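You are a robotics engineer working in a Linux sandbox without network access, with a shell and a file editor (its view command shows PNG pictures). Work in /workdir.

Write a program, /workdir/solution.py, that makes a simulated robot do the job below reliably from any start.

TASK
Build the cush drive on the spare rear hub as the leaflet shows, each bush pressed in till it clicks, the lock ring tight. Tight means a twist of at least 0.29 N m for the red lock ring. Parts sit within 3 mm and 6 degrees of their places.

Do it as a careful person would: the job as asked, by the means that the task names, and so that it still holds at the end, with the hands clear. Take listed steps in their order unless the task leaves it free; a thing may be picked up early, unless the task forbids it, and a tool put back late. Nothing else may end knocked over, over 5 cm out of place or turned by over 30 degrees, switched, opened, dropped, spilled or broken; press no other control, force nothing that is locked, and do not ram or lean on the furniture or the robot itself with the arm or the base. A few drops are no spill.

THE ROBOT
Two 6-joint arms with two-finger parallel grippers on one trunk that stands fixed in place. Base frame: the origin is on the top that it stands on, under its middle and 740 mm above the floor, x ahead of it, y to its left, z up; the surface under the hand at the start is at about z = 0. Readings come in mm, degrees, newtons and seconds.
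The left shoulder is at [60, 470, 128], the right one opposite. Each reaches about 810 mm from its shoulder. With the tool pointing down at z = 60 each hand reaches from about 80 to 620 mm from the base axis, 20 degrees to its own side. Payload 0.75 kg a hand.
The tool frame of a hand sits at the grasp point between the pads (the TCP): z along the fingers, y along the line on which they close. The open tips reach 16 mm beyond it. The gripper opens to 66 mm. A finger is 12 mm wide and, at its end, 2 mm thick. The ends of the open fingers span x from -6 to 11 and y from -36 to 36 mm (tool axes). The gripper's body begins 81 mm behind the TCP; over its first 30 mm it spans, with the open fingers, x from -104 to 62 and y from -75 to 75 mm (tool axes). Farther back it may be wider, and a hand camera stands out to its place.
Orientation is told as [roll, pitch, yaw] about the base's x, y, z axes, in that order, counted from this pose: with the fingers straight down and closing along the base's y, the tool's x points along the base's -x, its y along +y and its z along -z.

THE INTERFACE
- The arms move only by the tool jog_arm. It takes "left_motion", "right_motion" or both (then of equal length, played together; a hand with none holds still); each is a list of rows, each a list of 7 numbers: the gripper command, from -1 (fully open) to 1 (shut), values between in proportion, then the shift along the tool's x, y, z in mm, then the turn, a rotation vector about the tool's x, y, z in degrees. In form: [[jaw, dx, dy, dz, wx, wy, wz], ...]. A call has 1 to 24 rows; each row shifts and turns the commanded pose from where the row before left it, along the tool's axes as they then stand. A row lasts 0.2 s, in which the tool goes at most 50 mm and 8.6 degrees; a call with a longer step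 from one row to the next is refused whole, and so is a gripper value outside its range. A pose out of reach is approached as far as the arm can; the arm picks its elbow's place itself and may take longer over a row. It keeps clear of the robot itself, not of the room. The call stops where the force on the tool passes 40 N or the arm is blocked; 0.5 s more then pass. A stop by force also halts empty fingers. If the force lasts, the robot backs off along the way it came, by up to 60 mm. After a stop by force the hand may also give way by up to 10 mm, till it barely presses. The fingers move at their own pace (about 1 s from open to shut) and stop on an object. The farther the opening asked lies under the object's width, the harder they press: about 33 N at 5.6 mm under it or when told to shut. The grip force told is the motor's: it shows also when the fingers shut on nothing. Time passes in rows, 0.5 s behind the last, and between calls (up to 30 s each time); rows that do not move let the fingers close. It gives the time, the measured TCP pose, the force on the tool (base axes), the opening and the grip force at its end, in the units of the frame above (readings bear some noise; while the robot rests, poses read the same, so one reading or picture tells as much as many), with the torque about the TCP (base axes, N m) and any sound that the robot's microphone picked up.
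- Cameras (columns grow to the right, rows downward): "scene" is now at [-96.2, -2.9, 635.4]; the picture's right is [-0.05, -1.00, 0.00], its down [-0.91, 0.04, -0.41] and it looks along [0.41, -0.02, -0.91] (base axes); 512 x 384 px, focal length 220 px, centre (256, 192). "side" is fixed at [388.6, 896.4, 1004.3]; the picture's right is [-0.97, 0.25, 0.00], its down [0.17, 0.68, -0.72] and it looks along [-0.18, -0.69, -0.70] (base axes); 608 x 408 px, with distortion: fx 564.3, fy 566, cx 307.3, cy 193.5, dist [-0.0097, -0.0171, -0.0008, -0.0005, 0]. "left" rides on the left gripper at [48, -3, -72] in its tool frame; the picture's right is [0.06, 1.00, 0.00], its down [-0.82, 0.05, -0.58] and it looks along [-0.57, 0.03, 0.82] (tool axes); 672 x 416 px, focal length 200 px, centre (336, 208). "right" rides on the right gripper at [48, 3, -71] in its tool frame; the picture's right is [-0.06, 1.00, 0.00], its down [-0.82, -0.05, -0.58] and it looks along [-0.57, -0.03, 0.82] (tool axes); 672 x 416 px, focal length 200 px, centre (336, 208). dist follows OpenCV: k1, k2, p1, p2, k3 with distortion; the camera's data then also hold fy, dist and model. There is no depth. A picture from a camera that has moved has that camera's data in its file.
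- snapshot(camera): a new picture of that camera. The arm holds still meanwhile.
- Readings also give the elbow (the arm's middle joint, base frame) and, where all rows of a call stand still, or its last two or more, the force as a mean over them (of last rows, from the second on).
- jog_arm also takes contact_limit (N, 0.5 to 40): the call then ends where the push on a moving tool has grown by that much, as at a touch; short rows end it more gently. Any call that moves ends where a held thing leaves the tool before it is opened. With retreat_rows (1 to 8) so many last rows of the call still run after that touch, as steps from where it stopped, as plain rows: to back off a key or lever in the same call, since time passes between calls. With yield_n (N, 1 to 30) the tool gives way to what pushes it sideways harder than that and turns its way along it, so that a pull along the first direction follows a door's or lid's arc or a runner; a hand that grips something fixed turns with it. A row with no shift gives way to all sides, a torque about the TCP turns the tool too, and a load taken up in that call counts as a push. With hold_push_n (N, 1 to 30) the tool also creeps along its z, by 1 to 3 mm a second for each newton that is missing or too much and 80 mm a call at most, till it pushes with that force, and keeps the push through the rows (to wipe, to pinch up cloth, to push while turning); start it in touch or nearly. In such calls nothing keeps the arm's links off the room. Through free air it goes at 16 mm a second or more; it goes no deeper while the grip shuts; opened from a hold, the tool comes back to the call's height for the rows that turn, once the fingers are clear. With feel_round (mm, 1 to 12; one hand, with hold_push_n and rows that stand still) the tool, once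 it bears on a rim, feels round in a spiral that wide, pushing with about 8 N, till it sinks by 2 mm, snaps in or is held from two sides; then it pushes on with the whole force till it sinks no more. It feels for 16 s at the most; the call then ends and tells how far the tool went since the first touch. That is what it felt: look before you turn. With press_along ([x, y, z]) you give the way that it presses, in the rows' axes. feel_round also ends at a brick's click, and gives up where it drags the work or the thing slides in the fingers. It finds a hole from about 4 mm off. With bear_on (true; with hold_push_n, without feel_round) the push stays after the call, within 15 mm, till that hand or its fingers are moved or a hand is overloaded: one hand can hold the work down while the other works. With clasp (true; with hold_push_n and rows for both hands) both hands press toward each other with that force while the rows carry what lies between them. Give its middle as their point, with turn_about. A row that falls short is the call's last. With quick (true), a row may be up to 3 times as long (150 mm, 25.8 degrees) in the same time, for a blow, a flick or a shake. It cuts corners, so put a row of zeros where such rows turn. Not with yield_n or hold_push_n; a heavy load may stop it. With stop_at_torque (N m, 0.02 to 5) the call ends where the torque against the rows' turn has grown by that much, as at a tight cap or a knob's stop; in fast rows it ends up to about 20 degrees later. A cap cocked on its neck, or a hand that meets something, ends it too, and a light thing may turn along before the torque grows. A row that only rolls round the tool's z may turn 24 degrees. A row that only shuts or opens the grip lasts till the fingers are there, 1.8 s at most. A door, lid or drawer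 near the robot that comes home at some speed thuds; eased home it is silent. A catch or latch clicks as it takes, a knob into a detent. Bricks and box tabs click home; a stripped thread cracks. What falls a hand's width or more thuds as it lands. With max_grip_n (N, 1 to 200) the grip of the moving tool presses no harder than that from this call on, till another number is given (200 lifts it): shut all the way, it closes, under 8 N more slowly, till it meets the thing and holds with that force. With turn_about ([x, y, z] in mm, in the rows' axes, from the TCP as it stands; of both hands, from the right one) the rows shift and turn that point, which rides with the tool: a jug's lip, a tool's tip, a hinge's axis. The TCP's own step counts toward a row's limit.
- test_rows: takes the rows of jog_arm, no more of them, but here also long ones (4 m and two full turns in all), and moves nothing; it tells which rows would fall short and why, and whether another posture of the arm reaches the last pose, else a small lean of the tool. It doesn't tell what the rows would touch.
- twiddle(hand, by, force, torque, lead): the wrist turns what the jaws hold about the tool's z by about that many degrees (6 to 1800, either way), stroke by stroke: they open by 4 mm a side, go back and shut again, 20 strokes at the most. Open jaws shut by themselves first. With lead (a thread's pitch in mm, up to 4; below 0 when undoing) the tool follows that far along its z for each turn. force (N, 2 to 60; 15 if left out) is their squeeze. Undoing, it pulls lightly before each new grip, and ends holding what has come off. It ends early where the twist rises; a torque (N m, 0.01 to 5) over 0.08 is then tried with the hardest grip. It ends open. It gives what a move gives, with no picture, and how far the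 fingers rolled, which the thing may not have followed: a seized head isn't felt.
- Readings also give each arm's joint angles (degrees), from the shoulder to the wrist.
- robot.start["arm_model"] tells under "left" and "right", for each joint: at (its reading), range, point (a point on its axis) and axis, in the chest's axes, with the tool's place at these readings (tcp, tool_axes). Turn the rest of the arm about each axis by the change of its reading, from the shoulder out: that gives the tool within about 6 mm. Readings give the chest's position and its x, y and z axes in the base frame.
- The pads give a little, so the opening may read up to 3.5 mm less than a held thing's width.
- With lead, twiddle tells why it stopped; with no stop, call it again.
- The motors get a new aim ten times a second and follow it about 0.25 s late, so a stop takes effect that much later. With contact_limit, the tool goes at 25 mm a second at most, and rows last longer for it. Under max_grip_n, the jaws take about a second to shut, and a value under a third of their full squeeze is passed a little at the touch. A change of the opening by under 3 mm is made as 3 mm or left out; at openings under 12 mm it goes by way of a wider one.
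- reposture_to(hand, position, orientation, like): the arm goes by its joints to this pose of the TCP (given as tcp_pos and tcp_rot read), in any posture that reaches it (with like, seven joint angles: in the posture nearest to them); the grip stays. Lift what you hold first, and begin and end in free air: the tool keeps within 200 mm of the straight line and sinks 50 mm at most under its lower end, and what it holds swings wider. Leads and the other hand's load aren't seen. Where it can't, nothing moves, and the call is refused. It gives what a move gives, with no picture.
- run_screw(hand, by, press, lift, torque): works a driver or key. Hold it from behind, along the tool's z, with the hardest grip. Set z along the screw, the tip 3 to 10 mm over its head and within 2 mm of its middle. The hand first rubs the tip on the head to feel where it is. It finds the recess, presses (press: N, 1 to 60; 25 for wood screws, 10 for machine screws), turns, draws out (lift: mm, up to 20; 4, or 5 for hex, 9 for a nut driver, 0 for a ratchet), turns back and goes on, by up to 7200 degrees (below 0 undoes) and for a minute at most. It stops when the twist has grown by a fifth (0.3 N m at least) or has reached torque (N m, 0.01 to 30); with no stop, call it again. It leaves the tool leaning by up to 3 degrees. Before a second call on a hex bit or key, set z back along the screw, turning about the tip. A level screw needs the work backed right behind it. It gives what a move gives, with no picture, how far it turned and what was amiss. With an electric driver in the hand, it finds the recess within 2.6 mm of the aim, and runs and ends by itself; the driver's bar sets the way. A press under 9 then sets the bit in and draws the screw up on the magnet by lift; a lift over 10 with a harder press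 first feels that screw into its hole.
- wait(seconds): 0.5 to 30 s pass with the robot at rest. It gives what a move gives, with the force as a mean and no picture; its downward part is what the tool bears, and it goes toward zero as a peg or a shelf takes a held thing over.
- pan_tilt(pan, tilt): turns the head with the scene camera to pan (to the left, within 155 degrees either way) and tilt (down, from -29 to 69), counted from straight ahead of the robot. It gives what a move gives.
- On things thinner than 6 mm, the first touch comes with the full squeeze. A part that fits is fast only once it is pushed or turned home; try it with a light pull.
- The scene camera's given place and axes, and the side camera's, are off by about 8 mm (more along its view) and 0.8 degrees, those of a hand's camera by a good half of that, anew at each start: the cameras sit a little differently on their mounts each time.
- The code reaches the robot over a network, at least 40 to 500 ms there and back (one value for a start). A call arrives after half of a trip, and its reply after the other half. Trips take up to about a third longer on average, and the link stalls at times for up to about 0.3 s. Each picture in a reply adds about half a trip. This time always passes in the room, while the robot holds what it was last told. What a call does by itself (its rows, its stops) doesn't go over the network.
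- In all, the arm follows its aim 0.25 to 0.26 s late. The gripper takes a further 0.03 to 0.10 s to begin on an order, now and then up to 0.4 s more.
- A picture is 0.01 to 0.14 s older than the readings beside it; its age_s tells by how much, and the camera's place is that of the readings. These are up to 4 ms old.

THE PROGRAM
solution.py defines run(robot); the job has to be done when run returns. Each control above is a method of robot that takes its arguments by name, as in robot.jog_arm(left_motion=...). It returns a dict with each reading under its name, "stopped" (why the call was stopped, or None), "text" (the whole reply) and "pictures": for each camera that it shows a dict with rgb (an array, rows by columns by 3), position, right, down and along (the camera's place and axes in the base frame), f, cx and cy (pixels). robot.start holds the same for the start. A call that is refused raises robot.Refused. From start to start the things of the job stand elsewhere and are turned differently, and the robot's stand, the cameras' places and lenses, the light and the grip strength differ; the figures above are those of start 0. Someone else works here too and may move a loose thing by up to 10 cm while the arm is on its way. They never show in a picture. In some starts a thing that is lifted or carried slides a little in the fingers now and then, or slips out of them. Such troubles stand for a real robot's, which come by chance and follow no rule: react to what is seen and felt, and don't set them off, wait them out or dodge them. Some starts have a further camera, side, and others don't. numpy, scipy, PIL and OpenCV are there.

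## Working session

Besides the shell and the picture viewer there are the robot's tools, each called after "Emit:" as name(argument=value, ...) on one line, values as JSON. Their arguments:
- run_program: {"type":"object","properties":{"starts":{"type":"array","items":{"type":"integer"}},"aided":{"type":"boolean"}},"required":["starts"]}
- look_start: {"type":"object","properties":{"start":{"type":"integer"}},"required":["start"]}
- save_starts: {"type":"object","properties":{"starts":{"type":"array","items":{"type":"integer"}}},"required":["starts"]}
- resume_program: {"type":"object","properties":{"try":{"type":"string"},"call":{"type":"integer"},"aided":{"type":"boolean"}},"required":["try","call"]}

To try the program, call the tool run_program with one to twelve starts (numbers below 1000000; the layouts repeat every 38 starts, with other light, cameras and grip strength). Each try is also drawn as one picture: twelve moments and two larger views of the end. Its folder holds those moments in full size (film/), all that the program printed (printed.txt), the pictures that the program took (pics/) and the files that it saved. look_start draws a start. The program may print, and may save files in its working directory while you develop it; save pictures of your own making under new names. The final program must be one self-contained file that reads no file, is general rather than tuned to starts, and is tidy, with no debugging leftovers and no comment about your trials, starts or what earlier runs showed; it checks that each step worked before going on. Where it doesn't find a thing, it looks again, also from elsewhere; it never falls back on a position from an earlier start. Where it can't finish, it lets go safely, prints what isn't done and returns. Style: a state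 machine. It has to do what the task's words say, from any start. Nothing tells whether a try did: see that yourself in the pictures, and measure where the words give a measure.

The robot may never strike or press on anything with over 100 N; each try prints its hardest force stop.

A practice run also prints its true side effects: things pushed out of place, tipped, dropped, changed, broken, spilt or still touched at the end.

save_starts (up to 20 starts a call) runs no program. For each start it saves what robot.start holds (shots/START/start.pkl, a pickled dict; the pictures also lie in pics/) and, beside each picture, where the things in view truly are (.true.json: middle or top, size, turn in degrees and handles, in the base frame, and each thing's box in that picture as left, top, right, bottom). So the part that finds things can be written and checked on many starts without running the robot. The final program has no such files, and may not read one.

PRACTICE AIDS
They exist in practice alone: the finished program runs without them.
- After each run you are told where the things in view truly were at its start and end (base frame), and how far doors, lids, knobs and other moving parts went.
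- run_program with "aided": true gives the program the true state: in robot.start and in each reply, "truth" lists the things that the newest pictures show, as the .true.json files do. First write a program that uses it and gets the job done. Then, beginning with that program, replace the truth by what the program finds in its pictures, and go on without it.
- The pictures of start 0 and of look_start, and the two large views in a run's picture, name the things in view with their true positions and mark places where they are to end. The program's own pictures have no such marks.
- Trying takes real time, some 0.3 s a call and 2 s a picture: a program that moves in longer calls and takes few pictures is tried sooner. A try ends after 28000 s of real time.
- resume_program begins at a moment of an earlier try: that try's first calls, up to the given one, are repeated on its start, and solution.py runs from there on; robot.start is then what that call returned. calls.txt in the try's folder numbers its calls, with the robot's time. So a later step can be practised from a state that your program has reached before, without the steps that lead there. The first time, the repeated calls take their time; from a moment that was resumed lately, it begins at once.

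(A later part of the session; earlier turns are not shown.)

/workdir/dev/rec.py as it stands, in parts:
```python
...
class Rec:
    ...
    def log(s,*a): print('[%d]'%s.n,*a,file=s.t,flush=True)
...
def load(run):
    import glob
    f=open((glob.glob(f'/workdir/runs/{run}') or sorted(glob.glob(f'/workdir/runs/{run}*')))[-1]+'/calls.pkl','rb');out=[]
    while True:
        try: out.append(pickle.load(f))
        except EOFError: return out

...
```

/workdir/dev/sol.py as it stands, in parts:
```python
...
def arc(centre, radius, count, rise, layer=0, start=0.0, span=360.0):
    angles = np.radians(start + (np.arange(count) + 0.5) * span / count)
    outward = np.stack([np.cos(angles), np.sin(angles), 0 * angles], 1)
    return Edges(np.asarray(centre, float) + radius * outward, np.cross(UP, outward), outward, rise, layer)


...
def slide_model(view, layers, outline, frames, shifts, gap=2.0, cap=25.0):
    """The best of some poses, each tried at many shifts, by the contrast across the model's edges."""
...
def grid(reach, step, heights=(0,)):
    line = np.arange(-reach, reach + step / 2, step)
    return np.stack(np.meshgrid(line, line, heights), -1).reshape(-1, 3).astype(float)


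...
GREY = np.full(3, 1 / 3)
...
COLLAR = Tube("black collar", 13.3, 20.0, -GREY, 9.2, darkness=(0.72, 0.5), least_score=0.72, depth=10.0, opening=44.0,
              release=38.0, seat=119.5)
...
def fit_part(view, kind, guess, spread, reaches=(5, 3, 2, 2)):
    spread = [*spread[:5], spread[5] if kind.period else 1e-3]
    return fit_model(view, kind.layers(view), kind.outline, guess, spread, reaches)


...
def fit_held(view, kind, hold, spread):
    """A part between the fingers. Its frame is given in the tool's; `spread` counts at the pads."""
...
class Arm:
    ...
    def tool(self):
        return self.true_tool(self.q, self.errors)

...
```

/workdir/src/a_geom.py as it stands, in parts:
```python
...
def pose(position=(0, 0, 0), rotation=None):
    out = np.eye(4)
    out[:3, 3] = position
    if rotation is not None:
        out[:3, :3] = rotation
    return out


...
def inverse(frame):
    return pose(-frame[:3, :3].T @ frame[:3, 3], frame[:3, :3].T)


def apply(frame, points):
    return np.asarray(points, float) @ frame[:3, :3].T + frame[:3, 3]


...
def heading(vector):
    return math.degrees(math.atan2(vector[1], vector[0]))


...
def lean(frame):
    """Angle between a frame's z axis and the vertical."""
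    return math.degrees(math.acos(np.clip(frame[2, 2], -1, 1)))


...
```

View /workdir/pics/m.png

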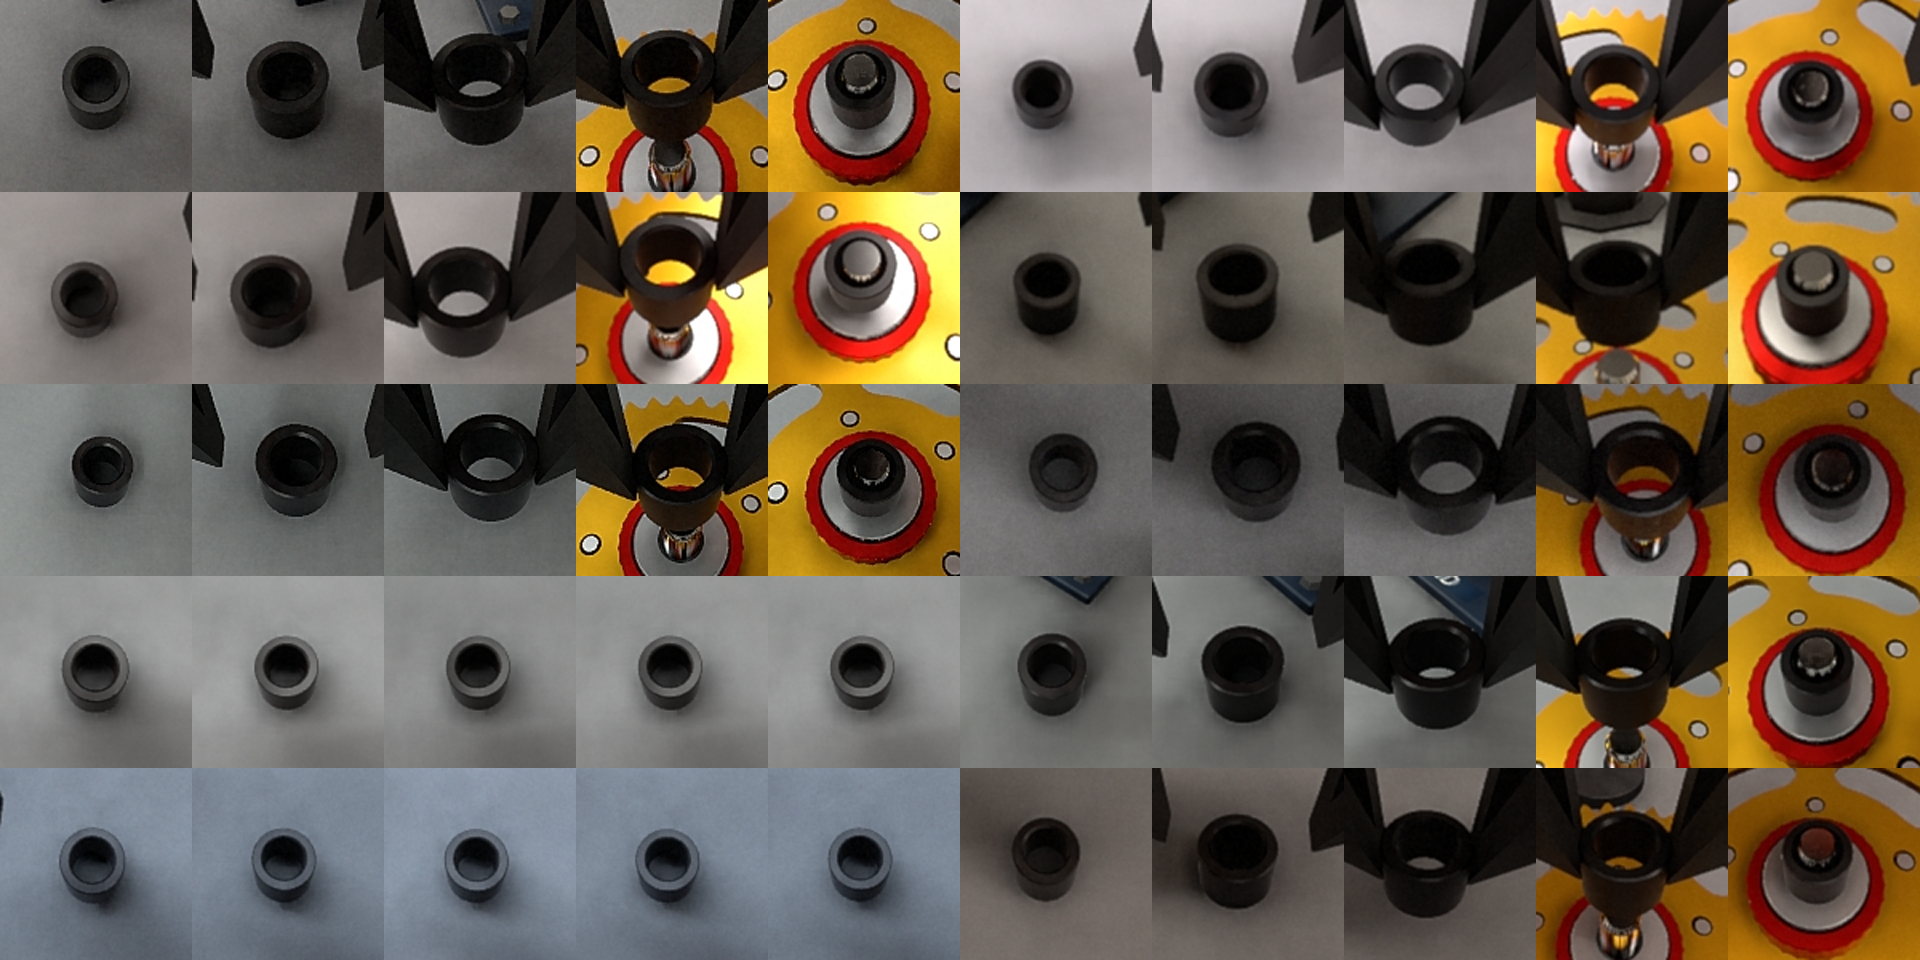

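```bash
cd /workdir && export OMP_NUM_THREADS=1 && cat > dev/t41.py <<'E'
from vw import *
import pickle,sol
D=pickle.load(open('/tmp/collar.pkl','rb'))
class Collar(Tube):
    def layers(self, view):
        return [-70 * np.log(view.grey + 25)]
    def inner_outline(self, eye):
        return arc((0, 0, self.height), self.bore, 14, -1, 0, heading(eye) + 110, 140)
K=Collar("black collar", 13.3, 20.0, -GREY, 9.2)
rng=np.random.default_rng(0)
for s,n,what,v,c in D:
    c=np.array(c)
    if what in('found','again'):
        out=[]
        for kind in (COLLAR,K):
          for cap in (25,12):
            g=pose([*(c[:2]+rng.uniform(-10,10,2)),0])
            g=slide_model(v,kind.layers(v),kind.outline,[g],grid(20,1.5),cap=cap,gap=1.5)[0]
            f=fit_part(v,kind,g,[10,10,1.5,.4,.4,5],(3,2,2))
            out.append('%s %.2f'%(np.round(f.frame[:3,3]-c*[1,1,0],1),f.share))
        print(s,n,what,' | '.join(out))
    elif what=='held':
        out=[]
        for kind in (COLLAR,K):
            h=inverse(v.tool)@pose(c-[0,0,10]);h[1,3]=0
            f=fit_held(v,kind,h,(3,.7,2,.7,3,1e-3))
            out.append('%s %.1f %.2f'%(np.round(apply(v.tool@f.frame,[0,0,10])-c,1),lean(v.tool@f.frame),f.share))
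        print(s,n,what,' | '.join(out))
E
cd dev && python3 t41.py | sed 's/  */ /g; s/\[ /[/g' | cut -c1-140
```

```text
2 383 found [1.6 3.4 -1. ] 0.67 | [1.9 -0.8 -0. ] 0.34 | [1.7 3.6 -1.6] 0.83 | [1.7 3.6 -1.5] 0.80
2 386 again [1.4 3.3 -1.8] 0.72 | [1.4 3.3 -1.8] 0.72 | [1.5 3.7 -2.4] 0.77 | [1.5 3.7 -2.4] 0.77
2 391 held [1.2 3.5 -2. ] 1.4 0.95 | [1.3 4.1 -2.9] 0.4 0.69
2 395 held [0.9 5.5 -2.7] 0.5 0.91 | [0.9 5.6 -3. ] 0.9 0.70
4 514 found [-5.8 0.9 -1.7] 0.66 | [-4.9 -2.6 -1.2] 0.32 | [-5.7 1.4 -3.1] 0.86 | [-5.7 1.4 -3.1] 0.86
4 517 again [-5.9 1. -1.3] 0.63 | [-4.9 -2.6 -1.2] 0.24 | [-5.9 1.3 -2.3] 0.77 | [-5.9 1.3 -2.3] 0.77
4 522 held [-6.1 0.6 -1.1] 1.3 0.95 | [-6.1 1.5 -2.6] 1.6 0.73
4 526 held [-5.2 0.8 -2.1] 0.4 0.98 | [-5.1 1.1 -2.7] 0.6 0.71
6 438 found [-7.1 -1.7 -0.4] 0.69 | [-3.9 -3.5 -1.2] 0.24 | [-7. -1.5 -0.9] 0.91 | [-7. -1.5 -0.9] 0.91
6 441 again [-7.1 -1.3 -1.5] 0.69 | [-7.1 -1.3 -1.5] 0.69 | [-7. -0.9 -2.3] 0.79 | [-7. -0.9 -2.3] 0.79
6 446 held [-6.8 -1.2 -1.6] 0.7 0.90 | [-4.1 0.2 -0.3] 0.5 0.18
6 450 held [-5.6 -1.8 -1.7] 0.9 0.74 | [-5.2 -1.8 -0.2] 1.1 0.55
8 426 found [-3.4 -0.7 -4.5] 0.78 | [-1.6 -6.5 -1.5] 0.32 | [-3.8 0.1 -5.7] 0.90 | [-3.8 0.1 -5.7] 0.91
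8 435 again [-3.3 -0.8 -3.4] 0.84 | [-3.2 -1. -3.3] 0.66 | [-3.6 -0.3 -4.2] 0.80 | [-3.6 -0.3 -4.2] 0.80
8 440 held [-3.9 0.5 -2.6] 1.4 0.86 | [-3.9 0.4 -2.3] 3.7 0.80
8 444 held [-4.7 0.4 -3.4] 1.2 0.95 | [-5.2 1.2 -4.2] 1.1 0.69
10 445 found [4.3 -2.1 -1.8] 0.78 | [4.3 -2.1 -1.8] 0.78 | [4.7 -2.1 -2.7] 0.84 | [4.7 -2.1 -2.7] 0.84
10 448 again [4.1 -2.4 -0.3] 0.76 | [4.1 -2.4 -0.3] 0.76 | [4.3 -2.4 -1. ] 0.79 | [4.3 -2.3 -1. ] 0.79
10 453 held [4.5 -2.6 -0.4] 0.3 0.95 | [3.8 -2.7 0.1] 4.3 0.85
10 457 held [2.7 -0.3 -1.8] 0.2 0.82 | [2.4 -0.7 -1.4] 3.9 0.72
11 451 found [-2.8 -3.2 -1.9] 0.77 | [-2.8 -3.2 -1.9] 0.77 | [-2.8 -3.4 -2.9] 0.76 | [-2.8 -3.4 -2.9] 0.76
11 457 again [-2.7 -3.3 -1.9] 0.71 | [-2.7 -3.3 -2. ] 0.71 | [-2.7 -3.5 -2.7] 0.74 | [-2.7 -3.5 -2.7] 0.74
11 462 held [-2. -2.7 -3.1] 0.5 0.83 | [-2. -1.8 -2.1] 5.7 0.85
11 466 held [-2.4 -2.6 -2.5] 0.2 0.79 | [-3. -1.7 -1.3] 5.3 0.76
12 390 found [-0.3 -1.7 1.5] 0.76 | [0.7 -4.8 -0.7] 0.38 | [-0.3 -1.6 1.2] 0.91 | [-0.3 -1.6 1.2] 0.91
12 394 found [0.4 -4.7 -0.4] 0.38 | [0.8 -4.7 0.1] 0.35 | [-0.3 -0.9 0.3] 0.93 | [-0.3 -0.9 0.3] 0.91
12 398 found [-0.3 -4.8 0.1] 0.38 | [0.1 -4.7 -0.2] 0.35 | [-0.3 -0.9 0.6] 0.91 | [-0.3 -0.9 0.6] 0.91
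12 402 found [0.6 -4.4 -0.6] 0.36 | [0.7 -4.3 -0.7] 0.36 | [-0.3 -0.8 0.5] 0.90 | [-0.3 -0.8 0.5] 0.89
12 406 found [0.6 -4.4 -0.6] 0.38 | [0.6 -4.4 -0.6] 0.40 | [-0.3 -0.8 0.5] 0.90 | [-0.2 -0.9 0.6] 0.90
13 444 found [-0.7 0.7 -2.1] 0.74 | [-0.7 0.7 -2.1] 0.74 | [-0.4 1.1 -3.2] 0.79 | [-0.4 1.1 -3.2] 0.79
13 447 again [-0.6 1.4 -2.6] 0.75 | [-0.6 1.4 -2.6] 0.75 | [-0.3 1.9 -3.7] 0.90 | [-0.3 1.8 -3.6] 0.90
13 452 held [-0.2 1.3 -2.1] 2.0 0.86 | [0. 1.7 -2.9] 2.6 0.81
13 456 held [-1. 2.1 -2.4] 0.2 0.82 | [-0.9 2.3 -3.1] 1.5 0.79
14 439 found [1.4 -4. -0.9] 0.35 | [1.2 -4. -1.3] 0.34 | [-0.9 -1.1 -0.2] 0.91 | [-0.9 -1.1 -0.2] 0.91
14 443 found [-0.7 -4.9 -0.8] 0.38 | [-0.9 -4.8 -0.8] 0.37 | [-1.1 -0.8 -0.7] 0.96 | [-1.1 -0.9 -0.7] 0.96
14 447 found [-0.3 -5.1 -0.6] 0.29 | [-0.8 -4.9 -1.1] 0.32 | [-1. -1. -0.9] 0.96 | [-1. -1. -0.9] 0.96
14 451 found [0. -5.2 -0.7] 0.32 | [-0.8 -5.6 -0.3] 0.29 | [-1.2 -1.1 -1.1] 0.96 | [-1.2 -1. -1.1] 0.97
14 455 found [0.7 -4.6 -0.3] 0.32 | [0.7 -4.6 -0.4] 0.30 | [-1.1 -0.9 -0.8] 0.96 | [-1.1 -0.9 -0.8] 0.96
15 404 found [3.7 -2.4 -2.7] 0.75 | [3.7 -2.4 -2.7] 0.75 | [3.7 -2.8 -3.9] 0.79 | [3.7 -2.8 -3.8] 0.77
15 407 again [3.8 -2.9 -3.2] 0.69 | [3.8 -2.9 -3.2] 0.69 | [3.8 -3.4 -4.2] 0.77 | [3.8 -3.4 -4.2] 0.77
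15 412 held [3.8 -1.9 -2.7] 2.0 0.87 | [3.8 -2.6 -3.7] 0.1 0.77
15 416 held [2.3 -1.3 -2.8] 0.7 0.74 | [2.2 -1.2 -3. ] 3.3 0.71
```

```bash
cd /workdir && for s in 2 4 6 8 10 11 12 13 14 15; do echo "--- $s"; ./lg 028_start$s | grep -E "SLID|take_back|recover|back_off|search|aside|thud|left the tool|stopped|blocked" | grep -v "torque" | cut -c1-150 | head -12; ./lg 028_start$s | grep -E "stroke|twist|\] ring" | cut -c1-100; done
```

```text
--- 2
[82] >> the left: [-0.2, 0.7, -15.6] | heard: snap | stopped in row 3 (left hand): sank
[147] >> the left: [-0.4, 0.8, -1.2] | heard: snap | stopped in row 3 (left hand): sank
[173] >> the left: [0.1, 0.7, -2.2] | heard: snap | stopped in row 3 (left hand): sank
[204] >> the right: [0.4, -0.4, -14.8] | heard: snap | stopped in row 3 (right hand): sank
[359] stroke 275 [-0.31 -0.07 2.63] [3. 6.8 0.3] 0.05 57.4
[363] stroke 275 [-0.91 0.32 3.26] [-0.4 1.6 -0.5] 0.05 57.4
[367] stroke 276 [-0.9 0.71 3.35] [2.8 7.7 0.6] 0.12 57.0
[371] stroke 268 [-2.19 2.51 4.25] [-1.1 -3. 0.4] -0.04 57.0
[375] twist -136.1 [-0.71 -0.27 2.44] [2.1 1.8 2.2] 0.37 56.7
[376] twist -134.7 [-0.72 -0.37 2.43] [-1.7 -7. 0.2] 0.72 56.7
[379] ring [0.19 0.25 103.88] share 0.63
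--- 4
[93] >> the left: [-1.3, 5.6, -7.7] | stopped in row 3 (left hand): sank
[94] == take_back 0 t=136
[95] SLID
[133] == take_back 0 t=196
[134] SLID
[162] >> the left: [-0.3, -0.3, -15.1] | stopped in row 3 (left hand): sank
[248] >> the right: [-0.9, -0.2, -14.0] | stopped in row 3 (right hand): sank
[288] >> the right: [0.3, 3.4, -7.6] | stopped in row 3 (right hand): sank
[327] >> the right: [-2.7, 1.5, -12.6] | stopped in row 3 (right hand): sank
[486] stroke 275 [-0.46 0.24 -5.72] [0.9 5.2 7.6] 0.13 57.5
[490] stroke 275 [-0.36 0.04 -5.72] [-1.1 0.3 7.2] 0.15 55.6
[494] stroke 275 [-0.86 0.84 -5.61] [1.7 4. 0.5] 0.1 55.6
[498] stroke 275 [-1.35 1.23 -5.64] [-1.3 -0.2 0.7] 0.08 55.8
[502] stroke 19 [-0.57 0.14 -5.72] [-1.2 -1.8 -1.2] -0.07 56.3
[506] twist -134.2 [-0.56 0.14 -5.71] [-0.7 -3.2 -0.1] 0.3 56.8
[507] twist -132.7 [-0.85 0.04 -5.51] [-2.1 -5.2 0.5] 0.54 56.8
[510] ring [-0.05 -0.18 103.13] share 0.62
--- 6
[82] >> the left: [-0.5, 1.3, -15.0] | stopped in row 3 (left hand): sank
[134] >> the left: [-0.6, 0.7, -1.4] | heard: snap | stopped in row 3 (left hand): sank
[162] >> the right: [-0.5, -0.3, -14.7] | stopped in row 3 (right hand): sank
[245] >> the left: [-3.0, 1.8, -10.9] | stopped in row 3 (left hand): sank
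[410] stroke 275 [-1.62 0.16 -6.79] [-2.4 4. 0.2] 0.03 55.6
[414] stroke 275 [-0.41 0.16 -7.02] [2.7 -5.1 6.3] 0.13 55.6
[418] stroke 275 [-0.42 0.16 -6.83] [1.4 -1.5 -0.5] 0.06 55.6
[422] stroke 275 [0.29 -0.25 -7.01] [2.8 -6.1 3.2] -0.02 55.6
[426] twist 141.6 [-0.6 -1.04 -6.9] [-2.8 5.1 0.2] 0.17 55.2
[427] twist 139.9 [-0.61 -0.95 -6.89] [-1.4 3.2 -0.1] 0.46 55.2
[428] twist 138.0 [-0.31 -0.55 -6.91] [-3.7 7.9 -0.3] 0.52 55.2
[431] ring [-0.1 -0.8 103.24] share 0.63
--- 8
[91] SLID
[95] >> the left: [-0.2, -0.2, -1.4] | heard: snap | stopped in row 3 (left hand): sank
[122] >> the left: [-0.7, 0.4, -0.9] | heard: snap | stopped in row 3 (left hand): sank
[147] >> the left: [-0.3, 0.8, -1.1] | heard: snap | stopped in row 3 (left hand): sank
[173] == take_back 3 t=231
[202] >> the left: [0.1, 1.3, -3.8] | stopped in row 3 (left hand): sank
[219] == search 4 t=287
[244] >> the left: [-1.2, -0.7, -16.6] | heard: snap | stopped in row 3 (left hand): sank
[399] stroke 275 [0.08 0.37 -3.16] [-0.8 2.1 1.5] 0.08 56.5
[403] stroke 275 [0.19 0.37 -5.35] [-0.1 2.7 -0.3] 0.1 55.6
[407] stroke 276 [-0.21 0.16 -5.83] [-0.9 0.4 1.2] 0.07 55.6
[411] stroke 272 [0.89 0.05 -5.84] [1.3 -2.1 0.8] -0.13 56.4
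[415] twist 138.5 [-0.11 -0.28 -5.68] [-1.1 0.6 1.2] 0.34 55.4
[416] twist 137.1 [-0.21 -0.3 -5.76] [0.1 -1.1 4.6] 0.57 55.4
[419] ring [-0.25 -0.25 103.62] share 0.61
--- 10
[79] >> the left: [0.4, 0.7, -1.3] | heard: snap | stopped in row 3 (left hand): sank
[145] >> the left: [0.3, 1.0, -1.6] | heard: snap | stopped in row 3 (left hand): sank
[172] >> the left: [-4.5, 0.1, -6.4] | stopped in row 3 (left hand): sank
[173] == take_back 3 t=239
[244] == search 4 t=338
[268] >> the right: [-0.3, -0.3, -0.9] | heard: snap | stopped in row 3 (right hand): sank
[420] stroke 275 [0.03 -0.37 -3.31] [0.5 1.8 -0.4] 0.02 55.8
[424] stroke 276 [0.43 -0.39 -5.72] [0.6 2. 0.2] 0.11 55.8
[428] stroke 275 [-0.17 0.11 -5.52] [-1.3 -0.6 0.] 0.07 55.8
[432] stroke 273 [-0.07 -0.39 -5.62] [-1.5 -2.2 -1.7] -0.03 55.8
[436] twist -135.5 [-0.37 -0.2 -5.63] [-1.1 -2.5 0.9] 0.39 55.1
[437] twist -133.9 [-0.37 -0.2 -5.63] [-0.3 -1.3 0.8] 0.61 55.1
[440] ring [0.46 0.1 105.52] share 0.57
--- 11
[96] >> the left: [-0.2, 0.3, -1.0] | heard: snap | stopped in row 3 (left hand): sank
[129] >> the left: [0.0, 0.1, -14.3] | stopped in row 3 (left hand): sank
[172] == take_back 2 t=215
[205] >> the left: [-1.7, 1.9, -16.1] | heard: snap | stopped in row 3 (left hand): sank
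[235] >> the right: [1.3, -1.2, -5.6] | stopped in row 3 (right hand): sank
[274] >> the right: [-0.3, -0.5, -16.1] | heard: snap | stopped in row 3 (right hand): sank
[427] stroke 276 [1.16 -0.17 -1.74] [-1.1 1.6 1.4] 0.05 56.5
[431] stroke 275 [0.45 0.24 -4.84] [1.5 -2.2 -1.1] 0.06 57.4
[435] stroke 275 [0.77 -0.15 -5.74] [1.5 -3. 0.5] 0.07 57.4
[439] stroke 266 [4.11 -0.73 -6.39] [4. -5.5 0.6] -0.25 56.5
[443] twist 136.9 [0.37 0.11 -6.37] [-3.6 4.7 0.] 0.15 56.9
[444] twist 135.5 [0.36 0.11 -6.37] [-3. 4.6 -1.2] 0.51 56.9
[447] ring [0.29 -0.27 102.86] share 0.65
--- 12
[85] >> the left: [0.0, -0.1, -0.9] | heard: snap | stopped in row 3 (left hand): sank
[112] >> the left: [-0.5, 1.2, -1.5] | heard: snap | stopped in row 3 (left hand): sank
[143] >> the right: [0.1, 0.2, -0.9] | heard: snap | stopped in row 3 (right hand): sank
[173] >> the left: [-3.0, 1.3, -11.1] | stopped in row 3 (left hand): sank
[220] >> the right: [-0.1, -1.0, -1.9] | heard: snap | stopped in row 3 (right hand): sank
[363] stroke 275 [-0.46 0.23 -0.09] [2.9 -6.6 -0.4] 0.07 57.3
[367] stroke 275 [-0.35 0.13 0.11] [2.3 -6.7 0.3] 0.07 56.5
[371] stroke 275 [-0.56 0.83 0.5] [-3.6 5.9 -3.4] 0.03 55.8
[375] stroke 267 [1.06 0.34 0.89] [3. -3.7 1.3] -0.06 56.5
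[379] twist 137.7 [0.05 0.73 0.71] [-4.2 4.8 0.1] 0.5 56.2
[380] twist 136.0 [0.05 0.73 0.71] [-2.5 3.2 0.6] 0.65 56.2
[383] ring [-0.04 0.44 102.28] share 0.62
--- 13
[81] >> the left: [0.1, 0.1, -1.5] | heard: snap | stopped in row 3 (left hand): sank
[106] >> the left: [2.5, 4.3, -5.6] | stopped in row 3 (left hand): sank
[107] == take_back 1 t=157
[175] >> the left: [-0.3, 0.3, -0.8] | heard: snap | stopped in row 3 (left hand): sank
[200] >> the left: [5.2, 1.6, -5.9] | stopped in row 3 (left hand): sank
[201] == take_back 3 t=283
[234] >> the left: [-0.6, 1.9, -15.9] | heard: snap | stopped in row 3 (left hand): sank
[267] >> the right: [0.2, -0.5, -1.1] | heard: snap | stopped in row 3 (right hand): sank
[417] stroke 276 [0.35 0.54 0.34] [1.2 -4.6 -0.3] 0.05 57.4
[421] stroke 275 [-0.25 0.53 0.54] [-0.1 -0.5 -0.9] 0.12 57.4
[425] stroke 275 [0.25 0.63 0.54] [0.2 -1.3 -1.4] 0.09 56.7
[429] stroke 266 [1.35 0.14 0.33] [-1.4 1.8 -0.9] -0.13 56.5
[433] twist 138.5 [0.55 0.85 -0.76] [-3.2 5.4 -0.3] 0.28 56.7
[434] twist 137.0 [0.55 0.84 -0.75] [-4.1 5.4 -0.1] 0.59 56.9
[437] ring [0.24 -0.45 103.77] share 0.70
--- 14
[79] >> the left: [-0.3, 0.1, -0.7] | heard: snap | stopped in row 3 (left hand): sank
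[107] >> the right: [-0.4, -0.1, -0.9] | heard: snap | stopped in row 3 (right hand): sank
[136] == take_back 2 t=225
[165] >> the left: [-0.6, 0.8, -1.1] | heard: snap | stopped in row 3 (left hand): sank
[195] >> the right: [-0.3, 0.1, -0.8] | heard: snap | stopped in row 3 (right hand): sank
[218] SLID
[415] stroke 276 [-0.41 -0.16 -1.99] [0.3 -1.7 0.7] 0.06 57.3
[419] stroke 276 [-0.51 -0.57 -3.29] [-0.3 -2.7 0.2] 0.04 55.8
[423] stroke 275 [-0.1 -0.97 -4.29] [0.6 0.4 -0.1] 0.06 55.5
[427] stroke 268 [-0.82 0.33 -4.59] [-0.7 -2.1 -0.7] -0.19 56.1
[431] twist -137.0 [-0.73 0.53 -4.49] [-0.3 -0.9 -0.1] 0.38 55.5
[432] twist -135.7 [-0.73 0.63 -4.49] [0.8 2.4 0.4] 0.67 55.5
[435] ring [0.2 0.11 102.87] share 0.61
--- 15
[79] >> the left: [0.1, 0.5, -0.8] | heard: snap | stopped in row 3 (left hand): sank
[106] >> the left: [0.0, 0.6, -1.0] | heard: snap | stopped in row 3 (left hand): sank
[131] >> the left: [-0.2, 1.0, -1.3] | heard: snap | stopped in row 3 (left hand): sank
[163] == take_back 3 t=224
[164] SLID
[192] >> the right: [-1.2, 1.1, -17.4] | heard: snap | stopped in row 3 (right hand): sank
[220] >> the left: [0.0, 0.2, -14.3] | stopped in row 3 (left hand): sank
[371] stroke 275 [-0.15 0.33 -4.84] [0.8 -2. 0.6] 0.06 55.6
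[375] stroke 275 [-0.94 0.43 -6.24] [-2.5 2.4 -0.2] 0.08 55.6
[379] stroke 275 [-1.15 0.83 -6.93] [-0.5 -3.9 7.5] 0.06 55.4
[383] stroke 275 [-0.53 0.34 -7.33] [-0.7 1.4 0.8] 0.07 55.6
[387] stroke 12 [2.12 2.94 -7.12] [2.3 -2.8 2.5] -0.18 55.6
[391] twist 137.8 [1.41 3.33 -7.11] [-3.7 6.6 -0.3] 0.33 56.8
[392] twist 135.3 [1.23 2.43 -7.] [1.8 -4.7 1.3] 0.42 56.8
[393] twist 132.3 [1.33 2.42 -7.] [-0.2 0.1 -0.3] 0.3 56.4
[394] twist 129.3 [1.53 2.52 -7.] [-0.2 -0.1 -0.2] 0.14 56.0
[395] twist 127.3 [1.73 2.63 -7.] [0.2 -0.7 -0.5] 0.27 55.4
[396] twist 125.8 [1.92 2.83 -7.01] [-2.2 4.4 0.7] 0.49 55.0
[397] twist 124.3 [2.02 2.83 -7.] [-0.9 0.7 -0.9] 0.75 55.0
[400] ring [0.15 -0.54 103.36] share 0.61
```

```bash
cd /workdir && for k in "blue" "drive" "sprocket" "red" ; do for s in 2 4 6 8 10 11 12 13 14 15; do ./lg 028_start$s | grep -A1 -E "sits $k" | tr '\n' ' ' | sed 's/\[[0-9]*\] //g' | cut -c1-150; echo; done; done | grep -v '^$'
```

```text
sits blue spacer [-0.44 -0.29 -0.1] [2. -0.36 -0.] share 0.41 33 TRUE-belief [-1.71 -4.9 1.5] tilt 0 vs 0.0 
sits blue spacer [0.1 -0.74 -0.32] [-1.83 -1.76 -0.] share 0.53 42 TRUE-belief [4.51 -0.02 1.5] tilt 0 vs 0.0 
sits blue spacer [-0.2 -0.91 -0.14] [-2.48 -2.37 0.03] share 0.46 37 TRUE-belief [4.95 1.9 1.5] tilt 0 vs 0.0 
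sits blue spacer [-0.18 -1.23 0.53] [-1.21 -5.35 0.03] share 0.47 38 TRUE-belief [3.52 0.05 1.5] tilt 0 vs 0.0 
sits blue spacer [0. -0.13 2.55] [2.46 -2.61 0.01] share 0.40 32 TRUE-belief [-2.69 1.07 1.5] tilt 0 vs 0.0 
sits blue spacer [0.92 -1.03 -1.05] [-3.3 -2.92 -0.] share 0.49 40 TRUE-belief [2.26 2.19 1.5] tilt 0 vs 0.0 
sits blue spacer [1.07 0.78 -0.93] [-3.32 -3.49 -0.] share 0.46 37 TRUE-belief [-1.35 1.47 1.5] tilt 0 vs 0.0 
sits blue spacer [0.37 -0.33 -0.41] [-3.81 -2.42 0.01] share 0.50 41 TRUE-belief [0.26 -0.8 1.5] tilt 0 vs 0.0 
sits blue spacer [0.39 0.3 0.56] [1. -4.17 0.01] share 0.45 36 TRUE-belief [4.59 -0.65 1.5] tilt 0 vs 0.0 
sits blue spacer [-0.04 -0.42 -0.47] [-1.72 -0.87 0.02] share 0.46 37 TRUE-belief [-2.71 0.3 1.5] tilt 0 vs 0.0 
sits drive flange [0.37 -0.27 -0.19] [-0.42 -0.14 -0.17] share 0.67 120 TRUE-belief [-4.71 -6.9 1.] tilt 0 vs 0.0 
sits drive flange [0.05 -0.44 -0.06] [-0.44 -0.23 0.29] share 0.57 95 TRUE-belief [8.51 0.98 1.] tilt 0 vs 0.0 
sits drive flange [0.06 -0.65 0.53] [-0.06 0.15 0.07] share 0.87 154 TRUE-belief [6.95 -2.1 1.] tilt 0 vs 0.0 
sits drive flange [0.41 0.4 -0.08] [-0.26 -0.3 0.18] share 0.71 129 TRUE-belief [0.52 -1.95 1.] tilt 0 vs 0.0 
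sits drive flange [-0.65 0.3 2.77] [-0.27 0.03 -0.04] share 0.50 85 TRUE-belief [-5.69 -1.93 1.] tilt 0 vs 0.0 
sits drive flange [-0.17 -0.03 0.13] [-0.2 0.08 0.38] share 0.66 119 TRUE-belief [3.26 7.19 1.] tilt 0 vs 0.0 
sits drive flange [-0.12 0.68 0.23] [-0.27 0.12 0.42] share 0.73 132 TRUE-belief [3.65 1.47 1.] tilt 0 vs 0.0 
sits drive flange [-0.04 -0.13 0.17] [-0.1 -0.02 0.02] share 0.75 134 TRUE-belief [2.26 3.2 1.] tilt 0 vs 0.0 
sits drive flange [-0.72 -0.34 0.16] [-0.43 0.53 -0.56] share 0.41 67 TRUE-belief [5.59 -4.65 1.] tilt 0 vs 0.0 
sits drive flange [0.18 -0.27 0.17] [-0.01 0. -0.05] share 0.70 127 TRUE-belief [2.29 0.3 1.] tilt 0 vs 0.0 
sits sprocket [-0.13 -1.76 0.17] [2.88 -0.93 -0.15] share 0.56 74 TRUE-belief [-0.71 -4.9 0.5] tilt 0 vs 0.0 
sits sprocket [1.2 1.93 -0.45] [-0.2 -2.88 -0.31] share 0.59 78 TRUE-belief [5.51 0.98 0.5] tilt 0 vs 0.0 
sits sprocket [0.01 -1.29 0.11] [-0.75 -2.68 -0.36] share 0.59 81 TRUE-belief [5.95 1.9 0.5] tilt 0 vs 0.0 
sits sprocket [0.72 -0.65 0.19] [2.61 -1.44 -0.4] share 0.56 77 TRUE-belief [4.52 0.05 0.5] tilt 0 vs 0.0 
sits sprocket [1.53 -0.9 0.66] [-2.84 -0.91 0.39] share 0.52 74 TRUE-belief [-1.69 1.07 0.5] tilt 0 vs 0.0 
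sits sprocket [-0.54 -0.06 -0.21] [2.19 -1.35 -0.38] share 0.61 85 TRUE-belief [1.26 3.19 0.5] tilt 0 vs 0.0 
sits sprocket [0.06 0.19 0.22] [-3.38 -0.54 -0.02] share 0.55 70 TRUE-belief [-1.35 2.47 0.5] tilt 0 vs 0.0 
sits sprocket [0.55 -1.21 0.01] [-0.45 -2.91 -0.48] share 0.59 79 TRUE-belief [1.26 -1.8 0.5] tilt 0 vs 0.0 
sits sprocket [-0.17 1.18 -0.17] [-0.5 -2.82 -0.23] share 0.57 74 TRUE-belief [4.59 0.35 0.5] tilt 0 vs 0.0 
sits sprocket [0.21 -0.8 0.35] [2.82 -1.3 0.06] share 0.55 75 TRUE-belief [-2.71 0.3 0.5] tilt 0 vs 0.0 
sits red lock ring [-0.36 -0.38 -0.82] [0.22 -0.6 0.] share 0.63 52 TRUE-belief [-0.71 -4.9 0.5] tilt 0 vs 0.0 
sits red lock ring [-0.02 0.6 -1.26] [-0.25 -0.62 -0.] share 0.57 47 TRUE-belief [5.51 0.98 0.5] tilt 0 vs 0.0 
sits red lock ring [0.12 -0.47 -1.45] [0.05 -0.38 -0.] share 0.57 46 TRUE-belief [5.95 1.9 0.5] tilt 0 vs 0.0 
sits red lock ring [0.06 -0.97 -2.05] [-0.18 1.25 -0.] share 0.72 57 TRUE-belief [4.52 1.05 0.5] tilt 0 vs 0.0 
sits red lock ring [0.4 -0.36 -0.11] [0.17 -0.3 0.] share 0.69 56 TRUE-belief [-1.69 1.07 0.5] tilt 0 vs 0.0 
sits red lock ring [0.58 0.84 -2.1] [0.18 -0.4 0.] share 0.68 56 TRUE-belief [2.26 3.19 0.5] tilt 0 vs 0.0 
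sits red lock ring [0.19 -0.46 -1.02] [0.04 -0.77 -0.] share 0.59 48 TRUE-belief [-0.35 1.47 0.5] tilt 0 vs 0.0 
sits red lock ring [-0.52 -0.2 -1.22] [0.04 -0.27 0.] share 0.62 51 TRUE-belief [1.26 -0.8 0.5] tilt 0 vs 0.0 
sits red lock ring [-0.41 -0.33 -0.64] [-0.19 -0.16 -0.] share 0.61 50 TRUE-belief [3.59 -0.65 0.5] tilt 0 vs 0.0 
sits red lock ring [-0.24 -0.47 -1.12] [0.59 -0.2 0.] share 0.71 57 TRUE-belief [-2.71 0.3 0.5] tilt 0 vs 0.0 
```

```bash
cd /workdir && grep -l "left the tool" runs/*/log.txt; grep -B12 -A6 "left the tool" runs/027*/log.txt | sed 's/  */ /g; s/^[^ ]*log.txt//' | cut -c1-140; for s in 8 14; do echo "--- $s"; ./lg 028_start$s | grep -B10 -A8 SLID | cut -c1-130; done
```

```text
runs/027_start0/log.txt
runs/027_start1/log.txt
runs/027_start3/log.txt
-[271] == inspect 3 t=372
-[272] mv z153.8 [-0.21 0.8 0.5 ] [ 0.4 -1.3 -4.5] w66.1
-[273] sits orange bush [1.82 0.85 9.23] [ 0.24 -0.58 -0. ] share 0.30 23
-[273] TRUE-belief [ 4.11 -3.43 10.5 ] tilt 48 vs 0.0
-[273] == press_home 3 t=373
-[274] mv z119.7 [-0.14 -0.59 -0.22] [ 0.8 -1.8 3.1] w18.8
-[277] mv z115.4 [ 0.9 -3.38 9.51] [ 3.8 -8.5 16.3] w19.4
-[278] thumb [ 1. -3.37 9.09] [ 2.2 -6.3 20.1]
-[279] thumb [ 1. -3.18 8.97] [ 0.6 -3. 22.1]
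-[280] thumb [ 0.8 -3.07 8.76] [-0.4 -2.1 24.2]
-[281] thumb [ 0.8 -2.97 8.45] [-1.3 -0.5 28.5]
-[282] thumb [ 0.9 -2.77 8.22] [-0.8 1.1 31.7]
:[283] >> stopped in row 2 (left hand): the held thing left the tool; the commanded pose is now the measured one stopped in row 2 (left hand
-[285] mv z156.6 [-0.04 2.32 11.03] [-0.3 -0.1 -3.2] w37.7
-[285] == inspect 3 t=387
-[286] mv z167.5 [ 0.3 -0.29 0.98] [-5.8 11.5 -4.6] w65.5
-[287] sits orange bush [ 2.31 1.02 12.58] [ 0.59 -0.63 0. ] share 0.30 23
-[287] TRUE-belief [ 4.11 -3.43 10.5 ] tilt 51 vs 0.0
-[287] == press_home 3 t=389
--
-[278] == grasp 6 t=414
-[281] mv z96.4 [0.11 0.87 5.05] [ 9.5 11.2 1.5] w62.0
-[283] mv z72.3 [-0.88 0.31 -1.09] [1.5 3.1 2.8] w62.0
-[284] again [0.03 0.11 0. ] share 0.71 116
-[286] mv z51.0 [-0.04 0.85 0.58] [1.9 1.8 3.6] w62.0
-[287] grip w 43.3 [-0.15 1.05 -0.61] [-4.8 -4.5 1.9]
-[288] mv z19.4 [-0.95 -1.24 -4.85] [ 0.7 0.8 -7. ] w43.3
-[289] held [ 0.12 0.48 -0.05] [-0.09 -0.34 -0.27] share 0.66 78
-[289] free [ 0.1 0.47 -0.05] [-0.07 -0.37 -0.27] share 0.66 78
-[289] TRUE-belief [-4.28 1.58 2.14] tilt 0 vs 0.5
-[289] == carry 6 t=425
-[289] seat [279.53 -33.25 72.5 ] cost 0.4
:[290] >> stopped in row 4 (right hand): the held thing left the tool; the commanded pose is now the measured one stopped in row 4 (right ha
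-[290] mv z121.7 [154.72 -4.46 -49.86] [-2.5 -3.2 -1.5] w0.0
-[290] == recover 6 t=428
-[293] mv z205.0 [-0.41 -0.54 2.87] [ -9.3 -11.6 -4.9] w65.9
-[293] == search 6 t=432
-[296] mv z249.9 [-2.26 -0.78 -0.1 ] [ 2.2 0. -4.8] w65.9
-[297] map spr(332,-256) rin(64,-118) col(138,32) fla(439,-37)
--
-[276] sits orange bush [ 2.94 0.27 16.18] [-0.68 -0.65 0. ] share 0.26 20
-[276] TRUE-belief [ 3.2 0.11 12.5 ] tilt 66 vs 0.0
-[276] == press_home 4 t=388
-[277] mv z123.6 [ 0.16 -0.72 4.69] [ 7.2 -16.3 2.1] w19.4
-[280] mv z113.5 [ 1.21 -0.67 8.61] [-0.5 0.3 10.7] w18.9
-[281] thumb [ 1.09 -0.88 7.33] [ 1.3 -4.4 17.8]
-[282] thumb [ 1.28 -1.09 7.25] [ 0. -3.4 20.3]
-[283] thumb [ 1.46 -1.4 7.17] [-1.8 -1.5 22.3]
-[284] thumb [ 1.53 -1.71 7.01] [-1.7 0.4 25.4]
-[285] thumb [ 1.72 -1.72 6.93] [ 0.2 0.3 27.8]
-[286] thumb [ 1.9 -1.93 6.76] [-2.7 1.5 30.5]
-[287] thumb [ 2.19 -2.03 6.87] [-2.8 3.3 32.4]
:[288] >> stopped in row 2 (left hand): the held thing left the tool; the commanded pose is now the measured one stopped in row 2 (left hand
-[290] mv z152.1 [-0.45 -0.7 8.04] [-5.7 11.9 -3.9] w37.6
-[290] == inspect 4 t=404
-[291] mv z167.6 [-0.05 0.03 5.53] [-6.6 13.1 -5.1] w65.6
-[292] sits orange bush [ 6.63 0.06 35.48] [ 0.44 -1.37 0. ] share 0.18 14
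-[292] TRUE-belief [ 3.2 0.11 11.5 ] tilt 61 vs 0.0
-[292] == press_home 4 t=406
--
-[337] sits orange bush [ 1.86 0.8 14.78] [-1.07 -0.43 -0.01] share 0.25 19
-[337] TRUE-belief [ 4.2 0.11 11.5 ] tilt 55 vs 0.0
-[337] == press_home 4 t=450
-[338] mv z122.5 [ 1.05 -1.04 4.38] [ 0.3 -1.6 3.7] w18.9
-[341] mv z112.6 [ 1.73 -2.42 8.44] [ 3.1 -9. 15.2] w20.7
-[342] thumb [ 1.91 -2.84 7.96] [ 2.5 -7.3 17.1]
-[343] thumb [ 1.89 -2.74 7.77] [ 0.8 -5.8 19.2]
-[344] thumb [ 1.78 -2.65 7.68] [-1.6 -3.4 20.9]
-[345] thumb [ 1.76 -2.45 7.49] [-2.4 -2.2 23.2]
-[346] thumb [ 1.94 -2.16 7.41] [-2.9 -1.2 25.7]
-[347] thumb [ 1.82 -2.28 7.23] [-4.1 2.8 28.2]
-[348] thumb [ 1.71 -2.29 7.15] [-6.5 5.2 33.6]
:[349] >> stopped in row 2 (left hand): the held thing left the tool; the commanded pose is now the measured one stopped in row 2 (left hand
-[351] mv z154.3 [-0.07 0.09 11.67] [ 0.5 -1.4 -3.7] w38.0
-[351] == inspect 4 t=466
-[352] mv z165.9 [ 0.55 -0.05 1.62] [-4.3 12.7 -3.6] w65.9
-[353] sits orange bush [-2.3 0.95 -0.41] [-0.23 -0.41 0. ] share 0.31 22
-[353] TRUE-belief [ 4.2 0.11 11.5 ] tilt 55 vs 0.0
-[353] == press_home 4 t=467
--- 8
[84] mv z24.7 [-0.72 0.06 1.55] [-1.2 1.4 -3.9] w22.9
[85] held [-1.25 -0.15 -0.12] [0.14 1.38 -0.] share 0.90 57
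[85] free [-1.22 -0.15 -0.22] [0.12 1.33 0.] share 0.90 57
[85] TRUE-belief [6.43 -1.32 2.83] tilt 1 vs 0.2
[85] == carry 0 t=107
[85] seat [230.8 96.99 62.] cost 7.4
[90] mv z104.7 [1.02 -0.18 0.66] [-2.1 7.5 -2.6] w22.9
[91] held [3.79 -0.32 0.04] [-0.03 4.54 0.01] share 0.47 30
[91] free [2.88 -0.16 5.03] [0.1 6.85 0.08] share 0.98 65
[91] TRUE-belief [4.1 1.27 -4.16] tilt 6 vs 0.3
[91] SLID
[91] == press_in 0 t=114
[92] mv z95.3 [1.4 -1.99 3.27] [3.5 -7.6 0.2] w22.9
[93] mv z85.9 [-0.21 -0.89 0.89] [1.1 -1.8 3.1] w22.9
[94] mv z78.6 [-0.2 0.48 -2.39] [1.4 -2.6 3.] w22.9
[95] >> the left: [-0.2, -0.2, -1.4] | heard: snap | stopped in row 3 (left hand): sank
[95] felt [-0.71 0.17 -0.39] [0.5 -1.5 2.5] 26.7 True
[98] mv z132.7 [-0.5 1.77 2.4] [0.3 1.1 -4.6] w37.6
[98] == inspect 0 t=130
--- 14
[213] mv z24.6 [-0.99 -1.6 0.98] [-0.1 -0.9 -4.5] w25.2
[214] held [0.04 0.23 0.24] [-0.04 0.59 0.01] share 0.68 46
[214] free [-0.12 0.17 0.67] [-0.05 0.81 -0.01] share 0.70 48
[214] TRUE-belief [5.42 -3.25 1.94] tilt 0 vs 0.3
[214] == carry 4 t=347
[214] seat [284.38 -61.77 62.] cost 11.4
[217] mv z102.7 [-0.27 -1.62 -1.3] [-1. -1.8 -0.4] w25.2
[218] held [0.03 0.3 -0.13] [-0.08 -0.33 0.01] share 0.59 41
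[218] free [1.16 -0.03 0.15] [-0.12 9.08 0.01] share 0.75 53
[218] TRUE-belief [3.94 -1.5 0.79] tilt 1 vs 0.3
[218] SLID
[218] == press_in 4 t=354
[219] mv z91.4 [-0.32 -0.81 -0.61] [-7.2 -8.3 -1.8] w25.2
[220] mv z85.6 [1.01 0.76 0.57] [0.3 2.1 3.] w26.4
[221] mv z81.4 [-0.1 0.93 0.37] [0.6 -0.7 1.6] w28.5
[222] >> the right: [-0.5, 0.2, -4.1]
[223] felt [-1.73 0.46 3.67] [-13.4 -8.5 4.5] 28.5 False
[226] mv z123.3 [12.06 -5.35 -5.46] [0.3 -0.2 -4.7] w38.4
[226] == inspect 4 t=382
```

```bash
cd /workdir && export OMP_NUM_THREADS=1 && ./lg 028_start14 | sed -n '/^\[205\]/,/^\[245\]/p' | cut -c1-120 | grep -v "^\[21[3-9]" ; for s in 2 4 6 8 10 11 12 13 14 15; do echo "--- $s"; ./lg 028_start$s | awk '/plan orange/{on=1} /plan (blue|drive|sprocket|red|black)/{on=0} on&&/grip w/{printf "w%s:", $4} on&&/\] held/{printf "%s ", $(NF-1)}'; echo; done
```

```text
[205] mv z78.0 [1.18 1. -1.24] [2.7 3. 3.3] w65.7
[206] found [390.51 5.8 -0.93] [-0.26 1.67 -0.93] share 0.95 78
[206] map spr(316,-312) rin(188,-322) bus(391,6) spa(104,-43) fla(341,163) col(19,-275)
[206] == grasp 4 t=338
[208] mv z53.7 [0.73 -0.72 0.4] [0.1 -0.1 2.7] w45.6
[209] again [-0.25 0.11 -0.49] share 0.90 74
[211] mv z32.1 [0. -1.07 -2.69] [2.8 3.3 2.7] w45.6
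[212] grip w 25.2 [-0.2 -1.07 -3.09] [-2.4 -3.9 1.3]
[220] mv z85.6 [1.01 0.76 0.57] [0.3 2.1 3.] w26.4
[221] mv z81.4 [-0.1 0.93 0.37] [0.6 -0.7 1.6] w28.5
[222] >> the right: [-0.5, 0.2, -4.1]
[223] felt [-1.73 0.46 3.67] [-13.4 -8.5 4.5] 28.5 False
[226] mv z123.3 [12.06 -5.35 -5.46] [0.3 -0.2 -4.7] w38.4
[226] == inspect 4 t=382
[227] mv z134.3 [0.22 0.39 0.99] [-0.8 -1.3 -4.9] w66.0
[228] sits orange bush [0.33 0.1 0.72] [-0.13 0.39 -0.] share 0.87 66
[228] TRUE-belief [3.62 -0.23 1.5] tilt 0 vs 0.0
[228] == press_home 4 t=384
[229] mv z121.0 [2.6 -0.46 0.56] [8.3 10.3 1.7] w18.6
[232] mv z107.3 [1.23 0.53 0.94] [3.3 2. 9.8] w18.6
[233] thumb [1.32 0.63 0.73] [3.5 -0.8 15.3]
[234] >> heard: snap
[234] thumb [1.41 0.01 -0.18] [3.2 0.1 21.8]
[237] mv z134.6 [0.99 0.13 -2.02] [0. -0.5 -5.] w37.5
[237] == inspect 4 t=397
[238] mv z145.2 [0.43 0.19 0.6] [0. -0.2 -5.] w65.7
[239] sits orange bush [-0.38 0.25 -1.09] [0.71 -0.86 -0.] share 0.84 64
[239] TRUE-belief [3.62 -1.23 0.5] tilt 0 vs 0.0
[239] == choose 5 t=399
[239] plan blue spacer [103.62 -42.98 0.] cost 14.9 ('right', 0)
[239] == locate 5 t=399
[244] mv z79.3 [-0.59 1.35 1.27] [0.3 2.8 3.7] w65.7
[245] found [103.54 -41.86 -1.1] [-0.08 1.12 -1.1] share 0.62 51
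--- 2
w24.5:0.75 0.97 w23.1:0.88 0.89 w23.1:0.82 0.88 w24.5:0.93 0.91 w23.1:0.77 0.98 
--- 4
w25.3:0.72 0.77 0.45 w23.6:0.80 0.81 0.41 w25.0:0.71 0.81 w25.0:0.79 0.81 w23.5:0.75 0.69 w25.0:0.61 0.71 w23.6:0.71 0.69 
--- 6
w23.6:0.78 0.92 w25.2:0.88 0.94 w23.6:0.66 0.82 w24.8:0.78 0.64 w25.6:0.81 0.74 
--- 8
w22.9:0.90 0.47 w24.1:0.97 0.98 w22.9:0.86 0.89 w22.9:0.94 0.84 0.84 w22.9:0.98 0.92 w22.9:0.76 0.98 
--- 10
w24.1:0.74 0.86 w24.8:0.86 0.85 w23.1:0.81 0.73 w24.5:0.85 0.82 0.66 w24.5:0.80 0.90 w24.1:0.85 0.85 
--- 11
w25.4:0.74 0.94 w25.0:0.92 0.98 w24.8:0.95 0.82 0.44 w24.8:0.93 0.82 w25.4:0.79 0.82 w24.8:0.82 0.68 
--- 12
w23.8:0.64 0.83 w23.8:0.91 0.86 w22.6:0.78 0.81 w24.3:0.73 0.71 w24.2:0.76 0.89 
--- 13
w25.0:0.76 0.91 w25.0:0.92 1.00 0.86 w25.0:0.88 1.00 w24.8:0.72 0.91 w25.0:0.80 0.92 0.72 w25.0:0.74 0.88 w24.5:0.94 0.88 
--- 14
w23.4:0.43 0.80 w25.2:0.85 0.74 w24.3:0.69 0.81 0.40 w23.4:0.66 0.80 w23.4:0.68 0.75 w25.2:0.68 0.59 
--- 15
w22.8:0.76 0.97 w24.2:0.76 0.86 w22.8:0.76 0.92 w23.0:0.85 0.94 0.47 w24.4:0.75 0.97 w23.0:0.86 0.83 
```

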